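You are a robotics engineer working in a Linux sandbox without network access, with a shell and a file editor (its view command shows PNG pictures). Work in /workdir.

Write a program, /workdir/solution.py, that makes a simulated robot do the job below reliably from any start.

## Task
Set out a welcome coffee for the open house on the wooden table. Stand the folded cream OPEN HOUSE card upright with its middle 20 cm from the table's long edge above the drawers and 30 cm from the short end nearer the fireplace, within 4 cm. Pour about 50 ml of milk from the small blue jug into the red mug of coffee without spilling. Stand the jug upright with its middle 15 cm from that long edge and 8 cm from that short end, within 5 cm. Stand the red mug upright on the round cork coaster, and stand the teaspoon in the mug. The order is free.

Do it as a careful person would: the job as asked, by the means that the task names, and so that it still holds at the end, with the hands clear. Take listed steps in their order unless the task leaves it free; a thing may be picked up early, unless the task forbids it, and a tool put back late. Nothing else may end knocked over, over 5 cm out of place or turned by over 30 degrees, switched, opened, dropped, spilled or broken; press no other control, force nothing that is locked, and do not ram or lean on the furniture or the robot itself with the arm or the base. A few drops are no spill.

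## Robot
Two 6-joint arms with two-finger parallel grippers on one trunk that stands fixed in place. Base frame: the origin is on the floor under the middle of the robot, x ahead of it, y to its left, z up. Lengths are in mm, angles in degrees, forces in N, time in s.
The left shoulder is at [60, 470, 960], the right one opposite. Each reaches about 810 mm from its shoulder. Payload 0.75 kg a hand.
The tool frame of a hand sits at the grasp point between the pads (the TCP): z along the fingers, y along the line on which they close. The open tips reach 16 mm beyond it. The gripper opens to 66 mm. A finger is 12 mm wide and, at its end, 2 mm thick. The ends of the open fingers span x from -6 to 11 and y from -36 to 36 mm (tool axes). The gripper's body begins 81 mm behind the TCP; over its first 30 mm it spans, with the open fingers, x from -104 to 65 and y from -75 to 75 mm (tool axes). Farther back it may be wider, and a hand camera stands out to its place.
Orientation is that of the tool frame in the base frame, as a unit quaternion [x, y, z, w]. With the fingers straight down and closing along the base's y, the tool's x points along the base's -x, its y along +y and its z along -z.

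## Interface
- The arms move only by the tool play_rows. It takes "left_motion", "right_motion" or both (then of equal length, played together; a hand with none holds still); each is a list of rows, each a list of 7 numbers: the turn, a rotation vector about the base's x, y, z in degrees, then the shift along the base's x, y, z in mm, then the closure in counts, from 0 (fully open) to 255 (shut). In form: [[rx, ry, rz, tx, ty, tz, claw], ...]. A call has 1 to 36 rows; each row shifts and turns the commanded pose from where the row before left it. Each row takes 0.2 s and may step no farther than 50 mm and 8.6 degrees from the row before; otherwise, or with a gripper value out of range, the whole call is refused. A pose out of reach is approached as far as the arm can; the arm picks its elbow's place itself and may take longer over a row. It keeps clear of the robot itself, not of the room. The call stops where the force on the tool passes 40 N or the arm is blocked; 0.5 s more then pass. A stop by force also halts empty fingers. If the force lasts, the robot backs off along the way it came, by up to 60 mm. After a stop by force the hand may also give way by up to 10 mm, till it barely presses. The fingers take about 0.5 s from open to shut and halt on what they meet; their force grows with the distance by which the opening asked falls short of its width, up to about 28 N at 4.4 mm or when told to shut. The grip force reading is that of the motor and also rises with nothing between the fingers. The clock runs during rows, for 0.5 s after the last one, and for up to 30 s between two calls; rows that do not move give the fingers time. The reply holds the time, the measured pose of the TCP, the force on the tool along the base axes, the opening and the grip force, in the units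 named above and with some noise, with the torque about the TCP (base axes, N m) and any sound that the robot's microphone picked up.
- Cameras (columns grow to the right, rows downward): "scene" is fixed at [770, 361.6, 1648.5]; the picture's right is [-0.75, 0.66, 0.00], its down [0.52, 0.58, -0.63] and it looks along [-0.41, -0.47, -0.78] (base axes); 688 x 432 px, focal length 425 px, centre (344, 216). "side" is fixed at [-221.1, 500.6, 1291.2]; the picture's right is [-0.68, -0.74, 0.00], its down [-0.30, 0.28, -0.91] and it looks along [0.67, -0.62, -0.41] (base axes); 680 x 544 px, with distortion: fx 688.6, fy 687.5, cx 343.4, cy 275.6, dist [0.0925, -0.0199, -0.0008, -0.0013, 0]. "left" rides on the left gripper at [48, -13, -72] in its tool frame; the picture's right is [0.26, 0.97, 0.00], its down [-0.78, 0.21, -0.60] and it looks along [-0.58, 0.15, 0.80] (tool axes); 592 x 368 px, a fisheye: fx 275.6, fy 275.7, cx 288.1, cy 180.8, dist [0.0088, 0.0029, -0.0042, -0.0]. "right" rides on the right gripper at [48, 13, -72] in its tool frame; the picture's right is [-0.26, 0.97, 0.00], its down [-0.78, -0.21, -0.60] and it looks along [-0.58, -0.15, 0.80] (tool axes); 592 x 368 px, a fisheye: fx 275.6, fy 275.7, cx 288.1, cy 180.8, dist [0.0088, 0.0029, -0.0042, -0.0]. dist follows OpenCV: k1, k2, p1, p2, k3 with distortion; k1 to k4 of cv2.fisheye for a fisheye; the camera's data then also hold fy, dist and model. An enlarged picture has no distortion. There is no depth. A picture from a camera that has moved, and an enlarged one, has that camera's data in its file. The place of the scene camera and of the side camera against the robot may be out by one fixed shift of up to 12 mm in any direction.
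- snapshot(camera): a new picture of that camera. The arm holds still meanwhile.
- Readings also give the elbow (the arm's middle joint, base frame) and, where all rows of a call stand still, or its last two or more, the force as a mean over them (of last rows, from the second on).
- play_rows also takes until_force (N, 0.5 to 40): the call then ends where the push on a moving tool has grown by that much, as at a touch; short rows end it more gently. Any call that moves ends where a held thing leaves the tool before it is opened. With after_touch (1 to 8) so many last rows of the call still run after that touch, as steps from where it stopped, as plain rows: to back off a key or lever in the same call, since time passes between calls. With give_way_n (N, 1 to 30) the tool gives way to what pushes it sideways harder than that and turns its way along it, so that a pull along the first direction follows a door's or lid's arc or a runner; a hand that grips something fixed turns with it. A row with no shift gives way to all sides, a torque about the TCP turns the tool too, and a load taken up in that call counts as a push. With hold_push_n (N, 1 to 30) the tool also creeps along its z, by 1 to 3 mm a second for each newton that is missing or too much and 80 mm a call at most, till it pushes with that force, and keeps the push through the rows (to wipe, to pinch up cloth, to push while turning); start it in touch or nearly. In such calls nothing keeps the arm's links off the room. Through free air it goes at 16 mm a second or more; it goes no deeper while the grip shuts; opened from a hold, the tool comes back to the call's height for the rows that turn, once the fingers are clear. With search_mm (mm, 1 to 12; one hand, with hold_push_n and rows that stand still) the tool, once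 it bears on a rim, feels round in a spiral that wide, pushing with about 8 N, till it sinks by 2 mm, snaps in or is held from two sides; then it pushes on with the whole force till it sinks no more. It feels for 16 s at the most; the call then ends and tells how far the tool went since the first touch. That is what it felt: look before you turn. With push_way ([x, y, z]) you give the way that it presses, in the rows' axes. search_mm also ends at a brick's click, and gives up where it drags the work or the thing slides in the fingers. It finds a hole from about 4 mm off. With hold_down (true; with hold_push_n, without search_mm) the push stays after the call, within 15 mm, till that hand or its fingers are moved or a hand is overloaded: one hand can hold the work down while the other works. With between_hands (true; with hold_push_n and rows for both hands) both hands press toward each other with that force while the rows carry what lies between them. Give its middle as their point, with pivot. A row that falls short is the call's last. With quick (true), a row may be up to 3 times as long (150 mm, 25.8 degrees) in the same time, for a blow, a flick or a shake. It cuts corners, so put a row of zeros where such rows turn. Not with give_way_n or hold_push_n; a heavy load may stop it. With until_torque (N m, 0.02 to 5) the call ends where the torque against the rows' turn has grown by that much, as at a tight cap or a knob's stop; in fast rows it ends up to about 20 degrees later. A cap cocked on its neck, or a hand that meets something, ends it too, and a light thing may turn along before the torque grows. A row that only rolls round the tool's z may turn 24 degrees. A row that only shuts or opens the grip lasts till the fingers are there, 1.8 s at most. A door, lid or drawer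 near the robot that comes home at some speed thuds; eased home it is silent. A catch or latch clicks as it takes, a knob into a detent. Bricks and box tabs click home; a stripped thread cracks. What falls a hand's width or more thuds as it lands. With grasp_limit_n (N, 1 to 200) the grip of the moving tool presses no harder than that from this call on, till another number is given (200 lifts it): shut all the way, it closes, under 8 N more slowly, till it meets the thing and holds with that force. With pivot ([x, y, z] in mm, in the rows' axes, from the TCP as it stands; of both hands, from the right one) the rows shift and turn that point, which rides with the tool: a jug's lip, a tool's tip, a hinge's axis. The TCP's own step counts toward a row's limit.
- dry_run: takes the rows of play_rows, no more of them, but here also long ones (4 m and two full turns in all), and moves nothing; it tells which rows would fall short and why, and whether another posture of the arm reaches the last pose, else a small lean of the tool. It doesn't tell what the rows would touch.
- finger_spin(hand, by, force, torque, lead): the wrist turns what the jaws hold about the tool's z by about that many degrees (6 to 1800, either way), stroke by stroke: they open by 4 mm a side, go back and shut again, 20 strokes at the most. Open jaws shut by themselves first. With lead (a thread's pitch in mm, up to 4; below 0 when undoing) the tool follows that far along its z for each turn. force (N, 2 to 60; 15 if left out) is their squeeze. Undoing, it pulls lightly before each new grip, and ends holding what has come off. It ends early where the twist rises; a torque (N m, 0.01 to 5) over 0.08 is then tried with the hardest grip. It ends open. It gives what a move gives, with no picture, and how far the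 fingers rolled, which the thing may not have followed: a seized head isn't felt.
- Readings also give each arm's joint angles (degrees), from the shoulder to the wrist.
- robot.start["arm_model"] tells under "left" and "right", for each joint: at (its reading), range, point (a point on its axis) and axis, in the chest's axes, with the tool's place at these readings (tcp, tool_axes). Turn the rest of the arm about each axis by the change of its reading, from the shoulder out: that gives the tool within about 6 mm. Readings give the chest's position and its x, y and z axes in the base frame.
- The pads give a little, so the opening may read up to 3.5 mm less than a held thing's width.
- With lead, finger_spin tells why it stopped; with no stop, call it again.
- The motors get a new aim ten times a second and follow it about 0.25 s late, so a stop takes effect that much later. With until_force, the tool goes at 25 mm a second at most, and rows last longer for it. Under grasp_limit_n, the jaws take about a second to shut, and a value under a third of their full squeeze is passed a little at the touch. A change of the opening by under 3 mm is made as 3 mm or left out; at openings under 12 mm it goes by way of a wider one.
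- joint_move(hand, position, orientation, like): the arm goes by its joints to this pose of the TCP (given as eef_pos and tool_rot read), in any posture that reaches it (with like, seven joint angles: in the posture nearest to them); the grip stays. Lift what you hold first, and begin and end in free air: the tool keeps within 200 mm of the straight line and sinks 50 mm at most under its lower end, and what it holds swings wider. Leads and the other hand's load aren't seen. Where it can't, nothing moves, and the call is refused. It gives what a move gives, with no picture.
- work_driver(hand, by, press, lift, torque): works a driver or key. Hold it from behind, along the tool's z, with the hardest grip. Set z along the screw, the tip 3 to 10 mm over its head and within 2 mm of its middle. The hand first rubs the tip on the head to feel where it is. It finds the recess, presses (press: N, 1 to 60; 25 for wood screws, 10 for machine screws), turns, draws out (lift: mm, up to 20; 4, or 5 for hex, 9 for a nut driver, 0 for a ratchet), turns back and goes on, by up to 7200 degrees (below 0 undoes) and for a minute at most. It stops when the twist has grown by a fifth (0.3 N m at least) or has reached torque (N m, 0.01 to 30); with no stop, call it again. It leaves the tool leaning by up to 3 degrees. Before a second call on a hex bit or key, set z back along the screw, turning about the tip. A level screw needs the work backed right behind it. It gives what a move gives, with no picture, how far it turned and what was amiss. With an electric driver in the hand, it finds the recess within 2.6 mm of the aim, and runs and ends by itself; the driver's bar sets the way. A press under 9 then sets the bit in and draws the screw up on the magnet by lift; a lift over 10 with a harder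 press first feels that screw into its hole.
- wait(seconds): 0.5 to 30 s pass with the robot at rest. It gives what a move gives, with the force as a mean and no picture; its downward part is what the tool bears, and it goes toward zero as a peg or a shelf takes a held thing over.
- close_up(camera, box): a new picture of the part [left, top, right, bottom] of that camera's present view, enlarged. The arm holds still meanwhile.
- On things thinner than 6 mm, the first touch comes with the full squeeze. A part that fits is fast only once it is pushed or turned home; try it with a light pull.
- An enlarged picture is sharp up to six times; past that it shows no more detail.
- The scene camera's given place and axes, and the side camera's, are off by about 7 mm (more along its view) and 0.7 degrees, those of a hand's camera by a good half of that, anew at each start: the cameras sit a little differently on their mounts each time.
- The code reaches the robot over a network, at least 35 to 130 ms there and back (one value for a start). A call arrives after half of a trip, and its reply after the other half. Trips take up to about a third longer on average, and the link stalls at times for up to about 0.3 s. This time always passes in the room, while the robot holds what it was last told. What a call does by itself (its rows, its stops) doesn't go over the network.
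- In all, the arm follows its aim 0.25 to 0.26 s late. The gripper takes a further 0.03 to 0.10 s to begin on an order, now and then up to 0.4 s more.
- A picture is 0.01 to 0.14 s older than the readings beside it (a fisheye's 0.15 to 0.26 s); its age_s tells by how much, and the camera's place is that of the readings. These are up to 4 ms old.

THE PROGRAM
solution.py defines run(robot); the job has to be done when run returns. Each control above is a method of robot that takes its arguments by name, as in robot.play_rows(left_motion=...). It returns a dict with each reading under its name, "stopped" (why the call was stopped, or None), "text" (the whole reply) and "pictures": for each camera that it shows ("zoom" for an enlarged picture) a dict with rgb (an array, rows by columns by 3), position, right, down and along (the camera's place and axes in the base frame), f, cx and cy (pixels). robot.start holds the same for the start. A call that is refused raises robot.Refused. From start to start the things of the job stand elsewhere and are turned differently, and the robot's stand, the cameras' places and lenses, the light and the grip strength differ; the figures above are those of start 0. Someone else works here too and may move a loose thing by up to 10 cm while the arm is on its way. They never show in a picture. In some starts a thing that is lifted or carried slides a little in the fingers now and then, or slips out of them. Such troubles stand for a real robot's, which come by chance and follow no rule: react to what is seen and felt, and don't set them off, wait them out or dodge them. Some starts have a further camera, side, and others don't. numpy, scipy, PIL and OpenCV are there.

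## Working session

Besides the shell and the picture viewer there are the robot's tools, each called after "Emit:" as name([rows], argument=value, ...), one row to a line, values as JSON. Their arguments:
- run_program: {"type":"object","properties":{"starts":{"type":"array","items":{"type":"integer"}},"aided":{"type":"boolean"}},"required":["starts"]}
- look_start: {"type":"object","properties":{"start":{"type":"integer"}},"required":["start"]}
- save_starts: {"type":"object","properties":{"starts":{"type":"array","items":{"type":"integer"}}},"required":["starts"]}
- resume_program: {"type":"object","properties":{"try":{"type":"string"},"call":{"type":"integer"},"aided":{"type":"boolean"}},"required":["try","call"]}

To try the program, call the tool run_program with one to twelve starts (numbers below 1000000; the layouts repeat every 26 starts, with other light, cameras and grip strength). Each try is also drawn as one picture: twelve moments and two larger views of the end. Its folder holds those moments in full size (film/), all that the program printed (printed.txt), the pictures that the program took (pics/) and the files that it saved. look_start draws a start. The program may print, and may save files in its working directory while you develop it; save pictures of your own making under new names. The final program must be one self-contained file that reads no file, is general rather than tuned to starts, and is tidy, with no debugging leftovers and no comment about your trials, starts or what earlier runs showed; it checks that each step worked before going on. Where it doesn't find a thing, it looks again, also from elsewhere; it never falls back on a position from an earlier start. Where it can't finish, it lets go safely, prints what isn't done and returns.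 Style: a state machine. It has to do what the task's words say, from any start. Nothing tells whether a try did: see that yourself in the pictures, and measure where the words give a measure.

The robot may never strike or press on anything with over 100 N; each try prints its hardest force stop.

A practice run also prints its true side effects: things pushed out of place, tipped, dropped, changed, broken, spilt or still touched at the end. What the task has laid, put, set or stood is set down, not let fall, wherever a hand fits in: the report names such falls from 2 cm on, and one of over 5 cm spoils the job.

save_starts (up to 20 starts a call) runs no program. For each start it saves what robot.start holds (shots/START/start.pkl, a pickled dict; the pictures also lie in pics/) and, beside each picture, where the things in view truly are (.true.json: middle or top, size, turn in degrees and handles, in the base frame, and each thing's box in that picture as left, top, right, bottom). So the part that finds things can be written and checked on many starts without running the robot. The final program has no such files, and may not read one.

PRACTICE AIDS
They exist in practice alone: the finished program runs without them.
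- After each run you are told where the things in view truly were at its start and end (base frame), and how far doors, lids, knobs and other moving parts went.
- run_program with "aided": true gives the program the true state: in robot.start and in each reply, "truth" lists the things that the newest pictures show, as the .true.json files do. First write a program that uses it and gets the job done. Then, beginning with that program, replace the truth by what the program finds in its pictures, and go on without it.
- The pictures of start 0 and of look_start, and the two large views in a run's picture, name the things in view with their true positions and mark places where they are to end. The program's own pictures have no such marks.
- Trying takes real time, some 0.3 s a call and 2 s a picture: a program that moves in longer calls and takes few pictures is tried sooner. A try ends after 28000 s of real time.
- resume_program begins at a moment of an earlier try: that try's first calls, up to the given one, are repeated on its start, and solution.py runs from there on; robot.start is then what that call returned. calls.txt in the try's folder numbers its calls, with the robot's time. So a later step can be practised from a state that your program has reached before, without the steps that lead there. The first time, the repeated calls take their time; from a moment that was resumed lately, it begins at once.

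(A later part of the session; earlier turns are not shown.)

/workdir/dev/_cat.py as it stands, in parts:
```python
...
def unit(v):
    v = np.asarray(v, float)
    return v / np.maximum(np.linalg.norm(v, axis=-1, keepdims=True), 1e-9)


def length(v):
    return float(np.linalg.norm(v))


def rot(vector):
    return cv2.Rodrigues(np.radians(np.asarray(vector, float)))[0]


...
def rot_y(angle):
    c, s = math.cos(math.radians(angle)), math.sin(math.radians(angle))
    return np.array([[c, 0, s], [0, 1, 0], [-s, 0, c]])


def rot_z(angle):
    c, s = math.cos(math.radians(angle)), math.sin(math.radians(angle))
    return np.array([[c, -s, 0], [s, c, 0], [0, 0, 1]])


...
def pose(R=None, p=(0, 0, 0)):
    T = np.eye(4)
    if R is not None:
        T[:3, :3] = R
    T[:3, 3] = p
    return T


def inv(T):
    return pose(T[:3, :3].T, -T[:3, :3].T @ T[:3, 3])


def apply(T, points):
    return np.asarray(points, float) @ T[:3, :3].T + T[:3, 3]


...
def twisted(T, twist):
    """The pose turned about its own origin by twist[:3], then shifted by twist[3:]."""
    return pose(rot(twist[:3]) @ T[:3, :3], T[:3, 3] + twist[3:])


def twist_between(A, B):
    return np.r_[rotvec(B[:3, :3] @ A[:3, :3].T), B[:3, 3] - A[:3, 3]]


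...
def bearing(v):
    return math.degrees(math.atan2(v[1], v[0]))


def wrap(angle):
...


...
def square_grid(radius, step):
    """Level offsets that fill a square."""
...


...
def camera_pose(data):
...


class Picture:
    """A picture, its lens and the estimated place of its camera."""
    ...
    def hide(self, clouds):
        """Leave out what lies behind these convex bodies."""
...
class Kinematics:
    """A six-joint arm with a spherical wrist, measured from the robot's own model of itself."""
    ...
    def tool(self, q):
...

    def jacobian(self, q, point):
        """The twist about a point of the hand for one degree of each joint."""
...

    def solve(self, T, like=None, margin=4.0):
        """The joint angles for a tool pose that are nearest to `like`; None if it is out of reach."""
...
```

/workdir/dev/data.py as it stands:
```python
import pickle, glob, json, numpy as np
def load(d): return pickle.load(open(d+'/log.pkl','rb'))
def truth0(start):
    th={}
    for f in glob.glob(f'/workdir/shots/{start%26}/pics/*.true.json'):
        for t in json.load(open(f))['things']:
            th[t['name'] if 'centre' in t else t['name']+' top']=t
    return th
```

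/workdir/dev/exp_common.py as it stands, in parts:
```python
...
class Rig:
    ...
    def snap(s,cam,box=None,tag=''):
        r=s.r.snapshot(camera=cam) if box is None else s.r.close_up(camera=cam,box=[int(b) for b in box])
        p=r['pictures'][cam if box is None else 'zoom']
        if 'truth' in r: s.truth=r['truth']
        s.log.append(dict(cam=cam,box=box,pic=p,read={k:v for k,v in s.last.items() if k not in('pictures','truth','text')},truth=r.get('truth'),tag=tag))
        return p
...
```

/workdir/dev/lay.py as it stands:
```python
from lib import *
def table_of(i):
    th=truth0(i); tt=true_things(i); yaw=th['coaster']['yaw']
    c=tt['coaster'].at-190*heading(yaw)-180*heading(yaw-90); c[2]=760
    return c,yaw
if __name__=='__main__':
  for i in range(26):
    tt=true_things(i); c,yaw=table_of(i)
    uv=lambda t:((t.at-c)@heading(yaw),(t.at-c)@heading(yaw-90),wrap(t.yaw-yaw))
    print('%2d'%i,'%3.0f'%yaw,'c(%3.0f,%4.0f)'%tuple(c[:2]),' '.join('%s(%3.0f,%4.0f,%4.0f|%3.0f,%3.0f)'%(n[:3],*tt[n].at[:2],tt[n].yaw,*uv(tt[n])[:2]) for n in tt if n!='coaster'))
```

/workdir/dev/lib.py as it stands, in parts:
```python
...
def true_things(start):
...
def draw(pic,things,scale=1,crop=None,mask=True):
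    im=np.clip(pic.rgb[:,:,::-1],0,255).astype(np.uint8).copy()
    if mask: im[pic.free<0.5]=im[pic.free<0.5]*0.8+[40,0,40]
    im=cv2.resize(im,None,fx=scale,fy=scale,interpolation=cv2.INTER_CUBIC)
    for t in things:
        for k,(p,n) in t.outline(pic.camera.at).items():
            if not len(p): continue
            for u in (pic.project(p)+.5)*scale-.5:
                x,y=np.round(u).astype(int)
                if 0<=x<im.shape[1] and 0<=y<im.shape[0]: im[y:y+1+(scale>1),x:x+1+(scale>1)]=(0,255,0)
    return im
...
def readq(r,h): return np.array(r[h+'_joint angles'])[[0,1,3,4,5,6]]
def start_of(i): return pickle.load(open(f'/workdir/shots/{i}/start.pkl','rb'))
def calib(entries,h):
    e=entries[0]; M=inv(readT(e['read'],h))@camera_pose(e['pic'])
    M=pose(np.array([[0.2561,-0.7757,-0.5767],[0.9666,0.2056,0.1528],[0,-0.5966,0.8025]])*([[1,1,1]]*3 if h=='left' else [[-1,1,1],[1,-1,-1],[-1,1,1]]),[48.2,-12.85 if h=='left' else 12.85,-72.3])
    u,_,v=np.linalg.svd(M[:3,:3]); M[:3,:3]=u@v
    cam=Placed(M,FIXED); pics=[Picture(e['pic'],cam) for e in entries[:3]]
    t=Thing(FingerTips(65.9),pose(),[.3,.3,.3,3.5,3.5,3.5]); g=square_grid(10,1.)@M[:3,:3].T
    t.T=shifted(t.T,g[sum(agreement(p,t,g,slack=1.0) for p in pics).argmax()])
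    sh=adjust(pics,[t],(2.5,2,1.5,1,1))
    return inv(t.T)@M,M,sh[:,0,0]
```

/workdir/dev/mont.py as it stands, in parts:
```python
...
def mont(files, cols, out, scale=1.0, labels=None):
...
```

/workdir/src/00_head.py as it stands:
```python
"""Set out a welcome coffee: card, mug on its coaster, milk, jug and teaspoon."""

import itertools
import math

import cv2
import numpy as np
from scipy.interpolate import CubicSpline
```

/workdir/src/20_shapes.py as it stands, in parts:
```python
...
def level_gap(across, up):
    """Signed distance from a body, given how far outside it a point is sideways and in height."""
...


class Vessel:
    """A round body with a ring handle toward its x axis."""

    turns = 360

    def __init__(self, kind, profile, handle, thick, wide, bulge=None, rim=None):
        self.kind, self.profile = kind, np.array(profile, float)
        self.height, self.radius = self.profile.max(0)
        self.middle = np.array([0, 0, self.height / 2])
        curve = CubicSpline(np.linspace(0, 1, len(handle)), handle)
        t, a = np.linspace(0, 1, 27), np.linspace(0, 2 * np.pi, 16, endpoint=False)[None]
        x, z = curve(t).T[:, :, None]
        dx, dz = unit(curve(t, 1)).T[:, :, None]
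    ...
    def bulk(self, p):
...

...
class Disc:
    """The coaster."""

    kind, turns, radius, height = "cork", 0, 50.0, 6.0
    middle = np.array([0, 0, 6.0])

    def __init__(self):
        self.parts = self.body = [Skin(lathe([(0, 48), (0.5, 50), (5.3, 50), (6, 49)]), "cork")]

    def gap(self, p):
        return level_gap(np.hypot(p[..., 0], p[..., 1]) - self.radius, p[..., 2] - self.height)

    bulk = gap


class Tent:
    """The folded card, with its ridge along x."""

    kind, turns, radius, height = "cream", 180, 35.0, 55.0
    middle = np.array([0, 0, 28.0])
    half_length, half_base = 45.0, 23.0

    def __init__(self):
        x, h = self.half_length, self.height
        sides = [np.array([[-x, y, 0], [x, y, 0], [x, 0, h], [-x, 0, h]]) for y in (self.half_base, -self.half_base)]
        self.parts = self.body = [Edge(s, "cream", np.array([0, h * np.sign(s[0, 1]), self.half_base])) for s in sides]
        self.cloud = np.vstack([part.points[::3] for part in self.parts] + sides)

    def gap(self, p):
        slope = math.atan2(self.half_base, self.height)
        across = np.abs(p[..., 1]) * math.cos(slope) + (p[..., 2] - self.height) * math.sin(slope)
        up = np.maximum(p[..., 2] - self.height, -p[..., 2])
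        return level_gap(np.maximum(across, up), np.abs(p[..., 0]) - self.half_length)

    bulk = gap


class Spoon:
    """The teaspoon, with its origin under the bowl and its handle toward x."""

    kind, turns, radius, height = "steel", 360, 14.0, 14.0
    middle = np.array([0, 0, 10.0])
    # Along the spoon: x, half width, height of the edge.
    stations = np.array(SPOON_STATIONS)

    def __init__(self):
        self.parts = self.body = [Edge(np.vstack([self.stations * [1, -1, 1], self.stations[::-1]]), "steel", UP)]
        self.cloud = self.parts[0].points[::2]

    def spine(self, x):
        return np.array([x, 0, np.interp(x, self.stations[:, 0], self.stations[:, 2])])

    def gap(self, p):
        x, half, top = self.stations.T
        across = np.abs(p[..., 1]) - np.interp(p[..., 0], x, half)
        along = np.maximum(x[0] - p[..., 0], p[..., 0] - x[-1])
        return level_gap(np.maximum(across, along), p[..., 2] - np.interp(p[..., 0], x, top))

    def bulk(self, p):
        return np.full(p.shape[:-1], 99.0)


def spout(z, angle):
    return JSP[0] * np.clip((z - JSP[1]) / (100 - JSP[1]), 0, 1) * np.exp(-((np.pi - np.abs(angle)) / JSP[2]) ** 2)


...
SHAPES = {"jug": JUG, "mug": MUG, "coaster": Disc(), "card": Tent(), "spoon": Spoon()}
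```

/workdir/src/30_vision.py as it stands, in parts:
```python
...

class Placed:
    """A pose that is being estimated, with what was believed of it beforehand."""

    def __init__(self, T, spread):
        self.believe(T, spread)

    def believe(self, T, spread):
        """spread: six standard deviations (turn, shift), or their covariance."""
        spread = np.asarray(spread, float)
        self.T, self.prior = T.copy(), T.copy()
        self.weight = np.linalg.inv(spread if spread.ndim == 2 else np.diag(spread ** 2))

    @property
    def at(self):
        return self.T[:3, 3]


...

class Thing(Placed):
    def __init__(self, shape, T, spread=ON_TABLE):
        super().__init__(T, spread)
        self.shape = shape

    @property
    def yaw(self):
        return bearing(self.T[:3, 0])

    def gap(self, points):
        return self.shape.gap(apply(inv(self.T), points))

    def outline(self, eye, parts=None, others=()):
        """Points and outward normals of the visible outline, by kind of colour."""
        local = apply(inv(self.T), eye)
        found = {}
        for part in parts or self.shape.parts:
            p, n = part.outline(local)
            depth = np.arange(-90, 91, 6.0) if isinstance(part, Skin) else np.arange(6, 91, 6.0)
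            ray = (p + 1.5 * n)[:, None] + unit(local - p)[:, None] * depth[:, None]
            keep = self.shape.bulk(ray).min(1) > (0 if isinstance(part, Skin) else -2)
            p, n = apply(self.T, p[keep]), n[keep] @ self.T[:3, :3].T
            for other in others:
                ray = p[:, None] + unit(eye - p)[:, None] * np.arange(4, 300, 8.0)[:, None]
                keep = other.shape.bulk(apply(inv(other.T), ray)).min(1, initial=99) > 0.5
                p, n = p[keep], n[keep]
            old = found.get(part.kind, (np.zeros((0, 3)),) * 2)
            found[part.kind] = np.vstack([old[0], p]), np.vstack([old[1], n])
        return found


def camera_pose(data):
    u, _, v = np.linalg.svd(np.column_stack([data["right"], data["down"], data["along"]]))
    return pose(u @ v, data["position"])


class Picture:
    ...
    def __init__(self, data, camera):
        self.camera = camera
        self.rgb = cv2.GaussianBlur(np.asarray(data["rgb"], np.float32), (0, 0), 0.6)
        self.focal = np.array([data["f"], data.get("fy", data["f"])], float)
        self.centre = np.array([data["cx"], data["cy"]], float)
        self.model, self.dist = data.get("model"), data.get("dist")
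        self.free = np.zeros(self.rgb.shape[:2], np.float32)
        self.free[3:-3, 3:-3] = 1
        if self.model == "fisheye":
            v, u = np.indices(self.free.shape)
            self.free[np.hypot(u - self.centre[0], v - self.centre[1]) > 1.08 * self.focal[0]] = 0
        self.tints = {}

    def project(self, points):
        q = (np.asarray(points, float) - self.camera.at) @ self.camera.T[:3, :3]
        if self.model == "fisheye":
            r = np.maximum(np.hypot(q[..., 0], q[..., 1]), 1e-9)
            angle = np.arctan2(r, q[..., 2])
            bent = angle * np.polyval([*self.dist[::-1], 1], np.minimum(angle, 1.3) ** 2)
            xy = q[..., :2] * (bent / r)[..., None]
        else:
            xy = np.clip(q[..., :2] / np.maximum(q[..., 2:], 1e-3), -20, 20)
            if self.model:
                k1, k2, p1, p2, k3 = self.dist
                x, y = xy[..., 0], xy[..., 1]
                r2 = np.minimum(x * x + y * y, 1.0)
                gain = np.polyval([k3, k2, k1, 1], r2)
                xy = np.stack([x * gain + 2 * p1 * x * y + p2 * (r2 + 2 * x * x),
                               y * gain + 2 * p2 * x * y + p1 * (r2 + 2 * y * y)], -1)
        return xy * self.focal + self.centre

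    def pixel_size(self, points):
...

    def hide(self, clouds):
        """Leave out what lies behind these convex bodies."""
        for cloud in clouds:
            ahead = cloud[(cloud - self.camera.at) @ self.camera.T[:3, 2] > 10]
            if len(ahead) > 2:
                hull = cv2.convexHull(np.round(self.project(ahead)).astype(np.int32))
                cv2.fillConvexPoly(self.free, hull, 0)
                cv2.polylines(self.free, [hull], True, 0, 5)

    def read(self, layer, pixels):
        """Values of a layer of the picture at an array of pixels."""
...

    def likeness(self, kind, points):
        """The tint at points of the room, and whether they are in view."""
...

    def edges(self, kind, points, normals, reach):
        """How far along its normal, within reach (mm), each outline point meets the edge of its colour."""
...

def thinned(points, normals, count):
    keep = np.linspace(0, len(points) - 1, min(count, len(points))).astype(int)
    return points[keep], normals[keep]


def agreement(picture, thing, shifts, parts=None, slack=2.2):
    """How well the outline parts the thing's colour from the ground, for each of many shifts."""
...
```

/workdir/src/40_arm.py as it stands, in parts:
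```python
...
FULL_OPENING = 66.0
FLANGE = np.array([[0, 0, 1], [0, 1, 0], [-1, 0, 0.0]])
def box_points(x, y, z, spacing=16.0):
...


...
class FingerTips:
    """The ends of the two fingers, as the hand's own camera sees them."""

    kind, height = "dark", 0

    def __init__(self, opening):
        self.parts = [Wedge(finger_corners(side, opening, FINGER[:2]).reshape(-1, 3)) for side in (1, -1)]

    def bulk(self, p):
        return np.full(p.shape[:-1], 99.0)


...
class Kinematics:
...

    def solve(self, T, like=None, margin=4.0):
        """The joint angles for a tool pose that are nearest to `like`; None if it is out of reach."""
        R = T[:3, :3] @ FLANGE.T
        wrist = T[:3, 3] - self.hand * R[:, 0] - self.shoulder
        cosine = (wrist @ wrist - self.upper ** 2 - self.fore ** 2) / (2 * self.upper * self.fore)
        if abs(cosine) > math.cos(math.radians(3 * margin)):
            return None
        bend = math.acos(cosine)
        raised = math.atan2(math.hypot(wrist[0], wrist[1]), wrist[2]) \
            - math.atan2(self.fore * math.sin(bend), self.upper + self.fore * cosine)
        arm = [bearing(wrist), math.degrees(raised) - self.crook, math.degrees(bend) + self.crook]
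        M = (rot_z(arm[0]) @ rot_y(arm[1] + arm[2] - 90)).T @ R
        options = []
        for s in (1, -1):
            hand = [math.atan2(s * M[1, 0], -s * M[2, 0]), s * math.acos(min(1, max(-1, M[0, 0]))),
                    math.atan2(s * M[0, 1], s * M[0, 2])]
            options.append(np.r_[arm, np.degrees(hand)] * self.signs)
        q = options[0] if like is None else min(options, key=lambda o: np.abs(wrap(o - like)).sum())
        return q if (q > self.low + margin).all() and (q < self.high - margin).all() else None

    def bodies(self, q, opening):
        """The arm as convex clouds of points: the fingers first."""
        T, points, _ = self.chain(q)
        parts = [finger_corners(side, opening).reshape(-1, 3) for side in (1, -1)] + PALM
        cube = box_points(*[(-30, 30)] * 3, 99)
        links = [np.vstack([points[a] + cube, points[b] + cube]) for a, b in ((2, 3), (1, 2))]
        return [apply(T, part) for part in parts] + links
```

```bash
cd /workdir
cp -r src /tmp/src_old
cat > src/25_belief.py <<'E'
# ----------------------------------------------------------------------------
# Estimation. Cameras, joints and things each have six numbers that are fitted together.
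# ----------------------------------------------------------------------------

class Placed:
    """A pose under estimation: a guess, relative to a parent if there is one, and its correction."""

    def __init__(self, guess, parent=None):
        self.put(guess, parent)

    def put(self, guess, parent=None):
        self.guess, self.parent, self.value = guess, parent, np.zeros(6)

    @property
    def local(self):
        return self.guess @ pose(rot(self.value[:3]), self.value[3:])

    @property
    def T(self):
        return self.local if self.parent is None else self.parent.T @ self.local

    @property
    def at(self):
        return self.T[:3, 3]

    def lever(self):
        """The twist about the base's origin for one unit of each number of the correction."""
        T = self.T
        R = T[:3, :3]
        return np.block([[R, 0 * R], [np.radians(np.cross(T[:3, 3], R.T).T), R]])


class Joints:
    """An arm's joint readings, with the offsets between them and the true angles as the correction."""

    parent = None

    def __init__(self, kinematics):
        self.kinematics, self.read, self.value = kinematics, np.zeros(6), np.zeros(6)

    @property
    def T(self):
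        return self.kinematics.tool(self.read + self.value)

    def lever(self):
        return self.kinematics.jacobian(self.read + self.value, np.zeros(3))


class Belief:
    """The joint Gaussian distribution of the corrections."""

    def __init__(self):
        self.blocks, self.mean, self.cov = [], np.zeros(0), np.zeros((0, 0))

    def dismiss(self, block):
        keep = np.repeat([b is not block for b in self.blocks], 6).astype(bool)
        self.blocks = [b for b in self.blocks if b is not block]
        self.mean, self.cov = self.mean[keep], self.cov[keep][:, keep]

    def admit(self, block, spread):
        """Estimate a block afresh, with these standard deviations about its present value."""
        self.dismiss(block)
        self.blocks.append(block)
        self.mean, self.cov = np.r_[self.mean, block.value], block_diag(self.cov, np.diag(np.square(spread)))

    @property
    def values(self):
        return np.concatenate([b.value for b in self.blocks])

    def assume(self, values):
        for block, value in zip(self.blocks, values.reshape(-1, 6)):
            block.value = value.copy()

    def lever(self, placed):
        L = np.zeros((6, len(self.blocks), 6))
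        while placed is not None:
            if placed in self.blocks:
                L[:, self.blocks.index(placed)] = placed.lever()
            placed = placed.parent
        return L.reshape(6, -1)


E
python - <<'E'
s=open('src/30_vision.py').read()
a=s.index('class Placed:'); b=s.index('def camera_pose')
s=s[:a]+'''class Thing(Placed):
    def __init__(self, shape, guess, parent=None):
        super().__init__(guess, parent)
        self.shape = shape

    @property
    def yaw(self):
        return bearing(self.T[:3, 0])

    def gap(self, points):
        return self.shape.gap(apply(inv(self.T), points))

    def hides(self, points, eye):
        """Which of the points lie behind this thing."""
        back = inv(self.T)
        p, eye = apply(back, points), apply(back, eye)
        way = unit(eye - p)
        nearest = ((self.shape.middle - p) * way).sum(-1, keepdims=True)
        depth = np.clip(nearest + np.linspace(-1, 1, 15) * self.shape.extent, 4, np.linalg.norm(eye - p, axis=-1)[:, None])
        return self.shape.bulk(p[:, None] + way[:, None] * depth[..., None]).min(1, initial=99) < 0.5

    def outline(self, eye, parts=None):
        """The kind of colour, points and outward normals of each part's visible outline."""
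        T = self.T
        local = apply(inv(T), eye)
        for part in parts or self.shape.parts:
            p, n = part.outline(local)
            depth = np.arange(-90, 91, 6.0) if isinstance(part, Skin) else np.arange(6, 91, 6.0)
            ray = (p + 1.5 * n)[:, None] + unit(local - p)[:, None] * depth[:, None]
            keep = self.shape.bulk(ray).min(1) > (0 if isinstance(part, Skin) else -2)
            if keep.any():
                yield part.kind, apply(T, p[keep]), n[keep] @ T[:3, :3].T


'''+s[b:]
s=s.replace("        self.tints = {}\n\n","        self.tints = {}\n        self.refresh()\n\n    def refresh(self):\n        self.T = self.camera.T\n        self.eye = self.T[:3, 3]\n\n")
s=s.replace("self.camera.at","self.eye").replace("self.camera.T[:3, :3]","self.T[:3, :3]").replace("self.camera.T[:3, 2]","self.T[:3, 2]")
a=s.index('def thinned')
s=s[:a]+'''def agreement(picture, thing, twists, parts=None, slack=2.2):
    """How well the outline parts the thing's colour from the ground, with the thing moved by each of
    many twists about the base's origin. Returns the sums and the number of points."""
    total, count = np.zeros(len(twists)), 0
    for kind, p, n in thing.outline(picture.eye, parts):
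        share = len(p)
        keep = np.linspace(0, share - 1, min(50, share)).astype(int)
        p, n = p[keep], n[keep] * np.maximum(slack, 1.3 * picture.pixel_size(p[keep]))[:, None]
        moved = p + twists[:, None, 3:]
        if twists[:, :3].any():
            moved = moved + np.cross(np.radians(twists[:, None, :3]), p)
        inside, seen_in = picture.likeness(kind, moved - n)
        outside, seen_out = picture.likeness(kind, moved + n)
        total += share * ((inside - outside) * (seen_in & seen_out)).mean(1)
        count += share
    return total / max(count, 1)


def slides(radius, step):
    grid = square_grid(radius, step)
    return np.hstack([0 * grid, grid])


def sweep(pictures, thing, radius, step=4.0):
    """Slide and turn a thing to where its outline agrees best with the pictures."""
    shape, start = thing.shape, thing.T
    tried = slides(radius, step)
    if isinstance(shape, (Vessel, Disc)):
        scores = sum(agreement(p, thing, tried, shape.body, 0.7 * step) for p in pictures)
        start = twisted(start, tried[scores.argmax()])
        tried = slides(2, 2)
    best = -np.inf
    for angle in np.arange(0, shape.turns or 1, shape.turn_step):
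        trial = Thing(shape, start @ pose(rot_z(angle)))
        scores = sum(agreement(p, trial, tried) for p in pictures) / len(pictures)
        if scores.max() > best:
            best = scores.max()
            thing.put(twisted(trial.T, tried[scores.argmax()]))
    return best


def search(pictures, shape, around, radius, tries=4):
    """The likeliest places of a shape on a level through `around` as (score, thing), best first."""
    step = 4.0
    spots = square_grid(radius, step) + around
    side = math.isqrt(len(spots))
    blobs = np.zeros((side, side), np.float32)
    for picture in pictures:
        like, seen = picture.likeness(shape.kind, spots + shape.middle)
        like = (like * seen).reshape(side, side)
        sigma = 0.55 * shape.radius / step
        blobs += cv2.GaussianBlur(like, (0, 0), sigma) - cv2.GaussianBlur(like, (0, 0), 2.2 * sigma)
    peaks = np.flatnonzero((blobs == cv2.dilate(blobs, np.ones((9, 9)))) & (blobs > 0.03))
    found = []
    for k in peaks[np.argsort(-blobs.ravel()[peaks])][:tries]:
        thing = Thing(shape, pose(None, spots[k]))
        found.append((sweep(pictures, thing, shape.blob_error), thing))
    return sorted(found, key=lambda f: -f[0])


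def align(belief, picture, things, doubt=0.0):
    """Try places for a camera that is known only roughly, and take the one that agrees best.
    doubt: how far (mm) the things may all lie off their believed places."""
    L = belief.lever(picture.camera) - belief.lever(things[0].parent)
    cov = L @ belief.cov @ L.T + np.diag([1e-6] * 3 + [doubt ** 2 + 1e-6] * 3)
    random = np.random.default_rng(0)
    best, root = np.zeros(6), np.linalg.cholesky(cov)
    picture.refresh()
    for scale, count in ((1.3, 1200), (0.6, 400), (0.3, 300), (0.15, 200)):
        twists = np.vstack([best, best + scale * random.standard_normal((count, 6)) @ root.T])
        scores = sum(agreement(picture, t, -twists, slack=1.5 + 2.5 * scale) for t in things)
        scores -= 0.008 * (np.linalg.solve(root, twists.T) ** 2).sum(0)
        best = twists[scores.argmax()]
    own = picture.camera
    while own not in belief.blocks:
        own = own.parent
    own.value = own.value + np.linalg.solve(own.lever(), best)
    picture.refresh()


def adjust(belief, pictures, things, reaches=(7, 5, 3.5, 2.5, 1.8, 1.5), blockers=()):
    """Fit the belief's values to the edges in the pictures. Returns the covariance after the fit and,
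    by picture and thing, the shares of the outline that met an edge and that were in view."""
    prior = np.linalg.inv(belief.cov)
    for reach in reaches:
        shares = np.zeros((len(pictures), len(things), 2))
        found = [(np.zeros((0, len(prior))), *np.zeros((3, 0)))]
        levers = [belief.lever(thing) for thing in things]
        for i, picture in enumerate(pictures):
            picture.refresh()
            own = belief.lever(picture.camera)
            for j, thing in enumerate(things):
                outline = list(thing.outline(picture.eye))
                whole = sum(len(p) for _, p, _ in outline)
                for kind, p, n in outline:
                    keep = picture.read(picture.free, picture.project(p)) > 0.99
                    for other in blockers:
                        if other is not thing and keep.any():
                            keep[keep] = ~other.hides(p[keep], picture.eye)
                    if not keep.any():
                        continue
                    p, n = p[keep], n[keep]
                    offset, met, seen = picture.edges(kind, p, n, reach)
                    sigma = np.hypot(0.5 * picture.pixel_size(p), 0.35)
                    shares[i, j] += np.array([(met & seen & (np.abs(offset) < 2.5 * sigma)).sum(), seen.sum()]) / whole
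                    rows = np.hstack([np.radians(np.cross(p, n)), n])[met] @ (levers[j] - own)
                    found.append((rows, offset[met], sigma[met], np.full(met.sum(), min(1.0, 50 / whole))))
        A, want, sigma, weight = map(np.concatenate, zip(*found))
        step = np.zeros(len(prior))
        for scale in (0.8 * reach, 0.5 * reach, 0.3 * reach, 0.25 * reach):
            w = weight / sigma ** 2 / (1 + ((A @ step - want) / np.maximum(scale, 1.3 * sigma)) ** 2) ** 2
            cov = np.linalg.inv(prior + A.T @ (A * w[:, None]))
            step = cov @ (prior @ (belief.mean - belief.values) + A.T @ (w * want))
        belief.assume(belief.values + step)
    for picture in pictures:
        picture.refresh()
    return (cov + cov.T) / 2, shares


'''
open('src/30_vision.py','w').write(s)
s=open('src/00_head.py').read()
s=s.replace("from scipy.interpolate import CubicSpline\n","from scipy.interpolate import CubicSpline\nfrom scipy.linalg import block_diag\n")
open('src/00_head.py','w').write(s)
s=open('src/20_shapes.py').read()
s=s.replace("    turns = 360\n","    turns, turn_step, blob_error, extent = 360, 8, 44, 56.0\n")
s=s.replace('''    kind, turns, radius, height = "cork", 0, 50.0, 6.0\n''','''    kind, radius, height = "cork", 50.0, 6.0\n    turns, turn_step, blob_error, extent = 0, 1, 20, 50.0\n''')
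s=s.replace('''    kind, turns, radius, height = "cream", 180, 35.0, 55.0\n''','''    kind, radius, height = "cream", 35.0, 55.0\n    turns, turn_step, blob_error, extent = 180, 6, 20, 50.0\n''')
s=s.replace('''    kind, turns, radius, height = "steel", 360, 14.0, 14.0\n''','''    kind, radius, height = "steel", 14.0, 14.0\n    turns, turn_step, blob_error, extent = 360, 3, 8, 120.0\n''')
open('src/20_shapes.py','w').write(s)
s=open('dev/lib.py').read()
s=s.replace("for k,(p,n) in t.outline(pic.camera.at).items():","for k,p,n in t.outline(pic.eye):")
s=s[:s.index('def calib')]
open('dev/lib.py','w').write(s)
E
cd dev; export OMP_NUM_THREADS=1; python -c "
from lib import *
L=load('/workdir/runs/005_start2')
print([(e['cam'],e['tag']) for e in L]); e=L[0]; print({k:v for k,v in e['pic'].items() if k!='rgb'}); e=L[12]; print({k:v for k,v in e['pic'].items() if k!='rgb'}); print(e['read']); s=start_of(2); print({k:v for k,v in s['pictures']['side'].items() if k!='rgb'})
"; ls ../runs
```

```text
003_start2
004_start15
004_start22
005_start11
005_start27
005_start3
005_start37
005_start4
005_start7
006_start13
006_start14Traceback (most recent call last):
  File "<string>", line 3, in <module>
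    L=load('/workdir/runs/005_start2')
  File "/workdir/dev/data.py", line 2, in load
    def load(d): return pickle.load(open(d+'/log.pkl','rb'))
                                    ~~~~^^^^^^^^^^^^^^^^^^^
FileNotFoundError: [Errno 2] No such file or directory: '/workdir/runs/005_start2/log.pkl'
```

```bash
cd /workdir/dev; export OMP_NUM_THREADS=1; python -c "
from lib import *
L=load('/workdir/runs/005_start3')
print([(e['cam'],e['tag']) for e in L]); e=L[0]; print({k:v for k,v in e['pic'].items() if k!='rgb'}); e=L[12]; print({k:v for k,v in e['pic'].items() if k!='rgb'}); print(e['read']); s=start_of(3); print({k:v for k,v in s['pictures']['side'].items() if k!='rgb'})
K=Kinematics(s['arm_model']['left'],s['chest position'])
np.set_printoptions(precision=2)
M=[inv(K.tool(readq(e['read'],'left')))@camera_pose(e['pic']) for e in L if e['cam']=='left']
for m in M[:8]: print(twist_between(M[0],m))
print(M[0]); print(inv(K.tool(readq(s,'left')))@camera_pose(s['pictures']['left']))
"
```

```text
[('side', 'milk jug'), ('scene', 'milk jug'), ('side', 'mug'), ('scene', 'mug'), ('side', 'open house sign'), ('scene', 'open house sign'), ('side', 'teaspoon'), ('scene', 'teaspoon'), ('side', 'coaster'), ('scene', 'coaster'), ('left', ''), ('left', ''), ('left', ''), ('left', ''), ('left', ''), ('left', ''), ('left', ''), ('left', ''), ('left', ''), ('left', ''), ('left', ''), ('left', ''), ('right', ''), ('right', ''), ('right', ''), ('right', ''), ('right', ''), ('right', ''), ('right', ''), ('right', '')]
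{'position': array([ 233.6,  801.2, 1149.4]), 'right': array([-1. , -0.1,  0. ]), 'down': array([-0. ,  0.4, -0.9]), 'along': array([ 0.1, -0.9, -0.4]), 'f': 2436.3, 'cx': 323.2, 'cy': -1.5, 'age_s': 0.052}
{'position': array([ 413.9,  285.7, 1079.7]), 'right': array([ 0.9, -0.4, -0. ]), 'down': array([-0.3, -0.7,  0.6]), 'along': array([-0.3, -0.5, -0.8]), 'f': 275.6, 'cx': 288.1, 'cy': 180.8, 'fy': 275.7, 'dist': array([ 0.,  0., -0., -0.]), 'model': 'fisheye', 'age_s': 0.242}
{'stopped': None, 't': 37.4, 'left_eef_pos': [391.0, 239.9, 1007.4], 'left_tool_rot': [0.908, 0.419, -0.006, 0.0], 'left_ft_force': [-12.0, 10.2, -5.8], 'left_mean force': [-11.94, 8.96, -5.52], 'left_ft_torque': [-0.3, -0.29, 0.05], 'left_width': 66.0, 'left_finger_force': 0.2, 'left_joint angles': [34.5, 9.3, 0.0, 88.3, 0.5, 82.9, -96.1], 'left_elbow': [148.1, 409.0, 1246.8], 'right_eef_pos': [393.7, -529.4, 1123.1], 'right_tool_rot': [0.088, 0.993, 0.003, 0.079], 'right_ft_force': [4.2, -1.5, 1.7], 'right_mean force': [4.52, -0.66, 0.61], 'right_ft_torque': [-0.01, 0.06, -0.03], 'right_width': 66.0, 'right_finger_force': 0.1, 'right_joint angles': [-10.9, -8.8, 0.0, 88.2, 1.4, 91.7, -0.7], 'right_elbow': [73.0, -471.9, 1266.1], "left joints allow a turn about the tool's z of": [70.0, -270.0], 'chest position': [0.2, -0.2, 959.8], 'chest axes': [[1.0, 0.0, 0.0], [0.0, 1.0, 0.0], [0.0, 0.0, 1.0]]}
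{'position': array([ 233.6,  801.2, 1149.4]), 'right': array([-1. , -0.1,  0. ]), 'down': array([-0. ,  0.4, -0.9]), 'along': array([ 0.1, -0.9, -0.4]), 'f': 673.2, 'cx': 343.4, 'cy': 275.6, 'fy': 672.1, 'dist': array([ 0.1, -0. , -0. , -0. ,  0. ]), 'model': 'radial', 'age_s': 0.028}
[0. 0. 0. 0. 0. 0.]
[-0.    0.   -0.03 -0.54 -0.49 -0.25]
[-0.08  0.02  0.06 -0.18  0.26 -0.77]
[ 0.01 -0.    0.06 -0.07  0.12 -0.34]
[ 0.01 -0.03  0.1  -0.59  0.06 -0.08]
[-0.03  0.01  0.1  -0.25  0.28 -0.38]
[-0.01  0.09  0.04  0.26 -0.41 -0.52]
[ 0.01 -0.06  0.04 -1.02 -0.15 -0.32]
[[  0.26  -0.78  -0.58  48.79]
 [  0.97   0.21   0.15 -12.87]
 [ -0.    -0.6    0.8  -72.37]
 [  0.     0.     0.     1.  ]]
[[  0.25  -0.78  -0.58  48.19]
 [  0.97   0.2    0.15 -12.68]
 [ -0.    -0.6    0.8  -72.31]
 [  0.     0.     0.     1.  ]]
```

```bash
cd /workdir; python - <<'E'
s=open('src/40_arm.py').read()
a=s.index('    def solve(self'); b=s.index('    def bodies(')
s=s[:a]+'''    def solve(self, T):
        """The joint angles for a tool pose, with the elbow up and the wrist bent down; None if there are none."""
        R = T[:3, :3] @ FLANGE.T
        x, y, z = T[:3, 3] - self.hand * R[:, 0] - self.shoulder
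        cosine = (x * x + y * y + z * z - self.upper ** 2 - self.fore ** 2) / (2 * self.upper * self.fore)
        if abs(cosine) > 0.999:
            return None
        bend = math.acos(cosine)
        raised = math.atan2(math.hypot(x, y), z) - math.atan2(self.fore * math.sin(bend), self.upper + self.fore * cosine)
        arm = [bearing((x, y)), math.degrees(raised) - self.crook, math.degrees(bend) + self.crook]
        M = (rot_z(arm[0]) @ rot_y(arm[1] + arm[2] - 90)).T @ R
        wrist = [math.atan2(M[1, 0], -M[2, 0]), math.acos(min(1, max(-1, M[0, 0]))), math.atan2(M[0, 1], M[0, 2])]
        return np.r_[arm, np.degrees(wrist)] * self.signs

    def leeway(self, q):
        """How many degrees the joints are from their limits, a stretched elbow and a straight wrist."""
        return min((q - self.low).min(), (self.high - q).min(), q[2] - self.crook - 10, q[4] - 8)

'''+s[b:]
s=s.replace('''    kind, height = "dark", 0

    def __init__(self, opening):''','''    def __init__(self, opening):''')
open('src/40_arm.py','w').write(s)
s=open('src/20_shapes.py').read()
s=s.replace('''def spout(z, angle):''','''class Slab:
    """The plate of the robot's trunk."""

    middle, half, extent = np.array([-14.0, 0, 800]), np.array([188.0, 604, 37]), 640.0

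    def gap(self, p):
        beyond = np.abs(p - self.middle) - self.half
        return level_gap(beyond[..., :2].max(-1), beyond[..., 2])

    bulk = gap


def spout(z, angle):''')
open('src/20_shapes.py','w').write(s)
E
cat > src/45_motion.py <<'E'
class Trouble(Exception):
    """A step did not work out."""


# How far the command runs ahead of each joint while it turns in its positive and its negative direction.
LEAD = np.array([[0.2, 0.9, -0.3, 0.3, 0.4, 0.3], [-0.2, -1.7, -1.2, -0.4, -0.2, -0.3]])
HOME = np.array([-10.0, -10, 90, 0, 90, 0])


class Arm:
    """One arm, moved along paths of true joint angles in spite of its soft joints."""

    def __init__(self, link, name):
        start = link.robot.start
        self.link, self.name = link, name
        self.kinematics = Kinematics(start["arm_model"][name], start["chest position"])
        self.joints = Joints(self.kinematics)
        self.take_in(start)
        self.hand = Placed(np.eye(4), self.joints)
        self.camera = Placed(inv(self.hand.T) @ camera_pose(start["pictures"][name]), self.hand)
        self.command, self.lead = self.joints.read.copy(), LEAD.copy()
        self.claw, self.load = 255 * (1 - self.opening / FULL_OPENING), None

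    def take_in(self, reply):
        self.joints.read = np.array(reply[self.name + "_joint angles"], float)[Kinematics.JOINTS]
        self.opening = reply[self.name + "_width"]

    @property
    def q(self):
        return self.joints.read + self.joints.value

    def tool(self, q):
        return self.kinematics.tool(q) @ self.hand.local

    def solve(self, T, leeway=0.0):
        q = self.kinematics.solve(T @ inv(self.hand.local))
        return q if q is not None and self.kinematics.leeway(q) > leeway else None

    def straight(self, poses, leeway=0.0, spacing=12.0):
        """The joint path along straight lines through tool poses; None if the arm cannot follow it."""
        path = [self.solve(poses[0], min(leeway, 0))]
        for A, B in zip(poses, poses[1:]):
            twist = twist_between(A, B)
            count = math.ceil(max(length(twist[3:]), 3 * length(twist[:3]), 1) / spacing)
            for k in range(1, count + 1):
                q = self.solve(twisted(A, twist * k / count), leeway)
                if q is None or path[-1] is None or np.abs(q - path[-1]).max() > 2.5 * spacing:
                    return None
                path.append(q)
        return np.array(path)

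    def play(self, commands, still=0, **options):
        """Send joint commands, one a row."""
        rows, before = [], self.kinematics.tool(self.command)
        for command in commands:
            now = self.kinematics.tool(command)
            twist = twist_between(before, now)
            count = math.ceil(max(length(twist[:3]) / 8.4, length(twist[3:]) / 48, 1e-3))
            rows += [[*map(float, twist / count), round(self.claw)]] * count
            before, self.command = now, command
        rows += [[0.0] * 6 + [round(self.claw)]] * still
        for k in range(0, len(rows), 36):
            reply = self.link.call("play_rows", **{self.name + "_motion": rows[k:k + 36]}, **options)
            if reply["stopped"]:
                self.command = self.joints.read.copy()
                raise Trouble(f"the {self.name} arm was stopped: {reply['stopped']}")

    def follow(self, path, speed, learn=True):
        """Go along a joint path at this speed (mm/s), with a gentle start and end."""
        path = np.vstack([self.q, path]) - self.joints.value
        tools = [self.kinematics.tool(q) for q in path]
        steps = [twist_between(A, B) for A, B in zip(tools, tools[1:])]
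        run = np.r_[0, np.cumsum([max(length(s[3:]), 4.5 * length(s[:3]), 1e-3) for s in steps])]
        count = math.ceil(run[-1] / (0.2 * speed)) + 2
        pace = np.minimum(np.minimum(np.arange(count), np.arange(count)[::-1]) + 1, 3)
        marks = np.cumsum(pace) / pace.sum() * run[-1]
        here, ahead, commands = path[0], self.command - path[0], []
        for q in np.stack([np.interp(marks, run, c) for c in path.T], -1):
            ahead = np.clip(ahead + 12 * (q - here), self.lead[1], self.lead[0])
            commands.append(q + ahead)
            here = q
        self.play(commands, still=1)
        if learn:
            self.learn(ahead == self.lead)

    def learn(self, pulling):
        self.link.log.append((self.name, self.joints.read.copy(), self.command - self.joints.read, pulling.copy(), self.lead.copy(), self.load is not None))
        self.lead = np.where(pulling, self.command - self.joints.read, self.lead)
        least = 0.4 * (LEAD[0] - LEAD[1])
        self.lead[0] = np.where(pulling[1], np.maximum(self.lead[0], self.lead[1] + least), self.lead[0])
        self.lead[1] = np.minimum(self.lead[1], self.lead[0] - least)
        self.lead = np.clip(self.lead, LEAD - 3, LEAD + 3)

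    def settle(self, q, within):
        """Correct the joints one by one until the tool is this near (mm) to where they put it."""
        for _ in range(6):
            off = q - self.q
            effect = self.kinematics.jacobian(q, self.hand.at) * [[2], [2], [2], [1], [1], [1]]
            wrong = np.linalg.norm(effect, axis=0) * np.abs(off) > 0.45 * within
            if length(effect @ off) < within or not wrong.any():
                break
            pulling = np.array([wrong & (off > 0), wrong & (off < 0)])
            aim = np.where(wrong, q - self.joints.value + (pulling * self.lead).sum(0), self.command)
            self.play([(self.command + aim) / 2, aim], still=1)
            self.learn(pulling)

    def go(self, poses, speed, within=None, learn=True):
        """Move the tool along straight lines through poses."""
        path = self.straight([self.hand.T, *poses], leeway=-6)
        if path is None:
            raise Trouble(f"the {self.name} arm cannot reach along its way")
        self.follow(path[1:], speed, learn)
        if within:
            self.settle(path[-1], within)

    def set_fingers(self, opening, force=200):
        self.claw = 255 * (1 - opening / FULL_OPENING)
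        self.play([], still=3, grasp_limit_n=force)


class Link:
    """The connection to the robot; every reply brings the readings of both arms up to date."""

    def __init__(self, robot):
        self.robot, self.log = robot, []
        self.arms = [Arm(self, name) for name in ("left", "right")]

    def call(self, control, **arguments):
        try:
            reply = getattr(self.robot, control)(**arguments)
        except self.robot.Refused as refusal:
            raise Trouble(f"{control} was refused: {refusal}") from refusal
        for arm in self.arms:
            if arm.name + "_width" in reply:
                arm.take_in(reply)
        self.last = reply
        return reply


E
cat > src/50_room.py <<'E'
# ----------------------------------------------------------------------------
# The room: where things are, kept up to date from all cameras.
# ----------------------------------------------------------------------------

ON_TABLE = [0.05, 0.05, 10, 8, 8, 0.1]
IN_HAND = [3, 3, 3, 3, 3, 3]


class Room:
    def __init__(self, link):
        self.link, self.arms, self.belief = link, link.arms, Belief()
        self.things, self.slab = {}, Thing(Slab(), np.eye(4))
        self.cameras = {arm.name: arm.camera for arm in self.arms}
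        self.lenses = link.robot.start["pictures"]
        self.fixed = [name for name in ("scene", "side") if name in self.lenses]
        for name in self.fixed:
            self.cameras[name] = Placed(camera_pose(self.lenses[name]))
            self.belief.admit(self.cameras[name], [0.6, 0.6, 0.6, 8, 8, 9])
        for arm in self.arms:
            self.belief.admit(arm.joints, [0.8, 1, 1, 2.5, 2.5, 2.5])
            self.belief.admit(arm.camera, [0.3, 0.3, 0.3, 3.5, 3.5, 3.5])

    def picture(self, name, focus=None):
        """A picture of a camera, enlarged on the points of focus; None if they are out of its view."""
        camera = self.cameras[name]
        if focus is None:
            data = self.link.call("snapshot", camera=name)["pictures"][name]
        else:
            lens = Picture(self.lenses[name], camera)
            size = np.array(lens.free.shape[::-1])
            pixels = lens.project(focus)
            middle, half = (pixels.max(0) + pixels.min(0)) / 2, np.maximum(np.ptp(pixels, axis=0) / 2 + 6, size / 14)
            box = np.clip([middle - half, middle + half], 0, size).astype(int)
            if (box[1] - box[0]).min() < 24:
                return None
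            data = self.link.call("close_up", camera=name, box=box.ravel().tolist())["pictures"]["zoom"]
        picture = Picture(data, camera)
        for arm in self.arms:
            bodies = arm.kinematics.bodies(arm.q, arm.opening)
            picture.hide(bodies[:2] if arm.name == name else bodies)
        return picture

    def surroundings(self, things, margin=20.0):
        corners = box_points(*[(-margin, margin)] * 3, 999)
        return np.vstack([apply(t.T, t.shape.cloud[::3])[:, None] + corners for t in things]).reshape(-1, 3)

    def fit(self, pictures, doubt=0.0):
        """Fit everything to the pictures. Returns the covariance and, for each thing, how much of its
        outline was met and how much was in view, summed over the pictures."""
        things = list(self.things.values())
        standing_still = [t for t in things if t.parent is None]
        for picture in pictures:
            L = self.belief.lever(picture.camera)
            spot = np.mean([t.at for t in things], 0)
            at_spot = np.hstack([np.radians(np.cross(np.eye(3), spot).T), np.eye(3)]) @ L
            if doubt or np.trace(at_spot @ self.belief.cov @ at_spot.T) > 7 ** 2:
                align(self.belief, picture, standing_still, doubt)
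        cov, shares = adjust(self.belief, pictures, things, blockers=[t for t in things if t.shape.height > 30] + [self.slab])
        self.shares = shares
        return cov, dict(zip(self.things, shares.sum(0)))

    def admit_things(self):
        for thing in self.things.values():
            thing.put(thing.local, thing.parent)
            self.belief.admit(thing, ON_TABLE if thing.parent is None else IN_HAND)


E
cat > dev/t3.py <<'E'
from lib import *
class FakeRobot:
    def __init__(s,st): s.start=st
np.set_printoptions(precision=1)
def errs(room,tt): return ' '.join('%s(%4.1f %4.1f %4.1f)'%(n[:3],*(t.at-tt[n].at)[:2],wrap((t.yaw-tt[n].yaw)*360/max(t.shape.turns,1))*t.shape.turns/360) for n,t in room.things.items())
st=int(sys.argv[1]); L=load(f'/workdir/runs/005_start{st}'); s0=start_of(st); tt=true_things(st)
link=Link(FakeRobot(s0)); room=Room(link)
def pic(e):
    for a in link.arms: a.take_in(e['read'])
    p=Picture(e['pic'],room.cameras[e['cam']])
    for arm in link.arms:
        b=arm.kinematics.bodies(arm.q,66); p.hide(b[:2] if arm.name==e['cam'] else b)
    return p
t0=time.time(); sc=pic(dict(read=s0,pic=s0['pictures']['scene'],cam='scene'))
for n in SHAPES: room.things[n]=search([sc],SHAPES[n],np.array([450,0,760]),500)[0][1]
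print(errs(room,tt),time.time()-t0)
fixed=[pic(e) for e in L if e['cam']=='scene']
room.admit_things(); cov,sh=room.fit(fixed[:]); print(errs(room,tt),time.time()-t0); room.belief.cov,room.belief.mean=cov,room.belief.values
ims=[]
for h in link.arms:
  for e in [e for e in L if e['cam']==h.name][:5]:
    h.hand.put(np.eye(4),h.joints); room.belief.admit(h.hand,[.3,.3,.3,1.2,1.2,1.2]); room.admit_things(); p=pic(e)
    cov,sh=room.fit([p]+fixed[:2]); room.belief.cov,room.belief.mean=cov,room.belief.values
    print(h.name[0],errs(room,tt),h.joints.value,h.hand.value[3:],(room.shares[0,:,0]*100).astype(int),(room.shares[0,:,1]*100).astype(int),'%.0f'%(time.time()-t0)); ims.append(draw(p,room.things.values()))
mont(ims[:2]+ims[5:7],2,'m1.png')
E
cd dev; export OMP_NUM_THREADS=1; python t3.py 3
```

```text
jug( 2.3 19.1 45.0) mug( 6.4 20.2 -0.0) coa( 7.0 26.0  0.0) car( 8.0 22.0  4.0) spo( 4.9 26.1  0.0) 1.3454082012176514
jug( 5.6 19.0 34.7) mug( 6.2 21.3  0.8) coa( 3.0 20.5  0.0) car( 5.8 24.9  0.6) spo( 3.8 14.7  1.1) 2.6903343200683594
l jug( 6.6 17.1 34.8) mug( 7.3 19.3  0.7) coa( 4.0 19.5  0.0) car( 7.3 22.5  1.2) spo( 4.5 16.2  0.7) [ 0.1 -0.4  1.1 -4.4 -1.3 -0.1] [-0.2 -0.5  0.1] [23 53 94 54 87] [ 67 100 100  85 100] 3
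l jug( 6.9 16.4 34.7) mug( 7.7 18.6  0.5) coa( 4.6 19.1  0.0) car( 7.6 21.7  1.1) spo( 4.9 14.0  1.0) [-0.3 -0.3  1.  -4.7 -1.3 -0.5] [-0.   0.1 -0.7] [65 54 81  0 14] [96 97 84  0 32] 4
l jug( 7.5 16.7 34.6) mug( 8.2 18.7  0.2) coa( 5.3 19.1  0.0) car( 7.6 21.5  0.9) spo( 6.0 14.3  1.7) [-0.2 -0.4  1.  -4.9 -1.4 -0.4] [ 0.4 -0.8 -0.6] [41 61 98  0 23] [ 75 100 100   0  28] 4
l jug( 7.5 17.0 34.4) mug( 8.1 18.8  0.4) coa( 5.3 19.6  0.0) car( 6.6 20.4 -1.4) spo( 6.0 14.5  1.0) [-0.2 -0.5  1.1 -5.  -1.4 -0.3] [ 0.4 -0.1 -0.6] [12 62 98 22  0] [ 33 100 100  24   3] 4
l jug( 8.1 15.9 34.5) mug( 8.8 17.8  0.9) coa( 6.0 18.5  0.0) car( 8.2 20.4  0.3) spo( 6.5 13.7  1.3) [-0.3 -0.5  1.1 -4.8 -1.4 -0.4] [-1.   1.3  2. ] [39 47 72  0 83] [ 76 100  72   0  92] 5
r jug( 7.5 14.9 34.6) mug( 8.2 16.7  0.7) coa( 5.3 17.5  0.0) car( 7.1 19.2 -0.0) spo( 6.1 12.4  1.0) [ 0.2  1.4 -1.9  0.8 -2.7 -2.4] [-1.   0.5  0.4] [48 75  0 51 41] [ 75 100   0  55  55] 5
r jug( 6.9 14.0 34.5) mug( 7.4 15.8  0.4) coa( 4.8 16.4  0.0) car( 6.5 18.4  0.7) spo( 6.2 11.4  1.0) [ 0.4  1.9 -3.2  1.5 -1.8 -2.9] [ 0.3 -1.   1. ] [ 34  49 100   0  90] [ 55  81 100   0 100] 6
r jug( 6.9 14.1 34.4) mug( 7.4 15.8  0.5) coa( 4.8 16.2  0.0) car( 5.8 18.8  0.2) spo( 5.8 11.4  0.8) [ 0.4  1.8 -3.2  1.7 -1.7 -3.1] [ 0.4 -0.4  0.5] [66 68 57 54 81] [100 100  63  56 100] 6
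r jug( 6.3 12.3 34.6) mug( 7.1 14.3  0.7) coa( 4.1 15.0  0.0) car( 7.1 18.1  1.8) spo( 4.7 10.0  1.0) [ 0.1  1.4 -3.1  1.9 -1.3 -3.7] [1.3 2.  0.6] [47 60 56 62 54] [100  88  56 100  59] 7
r jug( 6.1 11.9 34.7) mug( 6.9 14.0  0.8) coa( 3.9 14.6  0.0) car( 5.7 18.2  0.8) spo( 4.6  9.7  1.0) [ 0.   1.4 -2.9  1.9 -1.5 -3.7] [-1.2 -0.9 -0.3] [47 72 62 98 87] [ 80  98  62 100 100] 7
```

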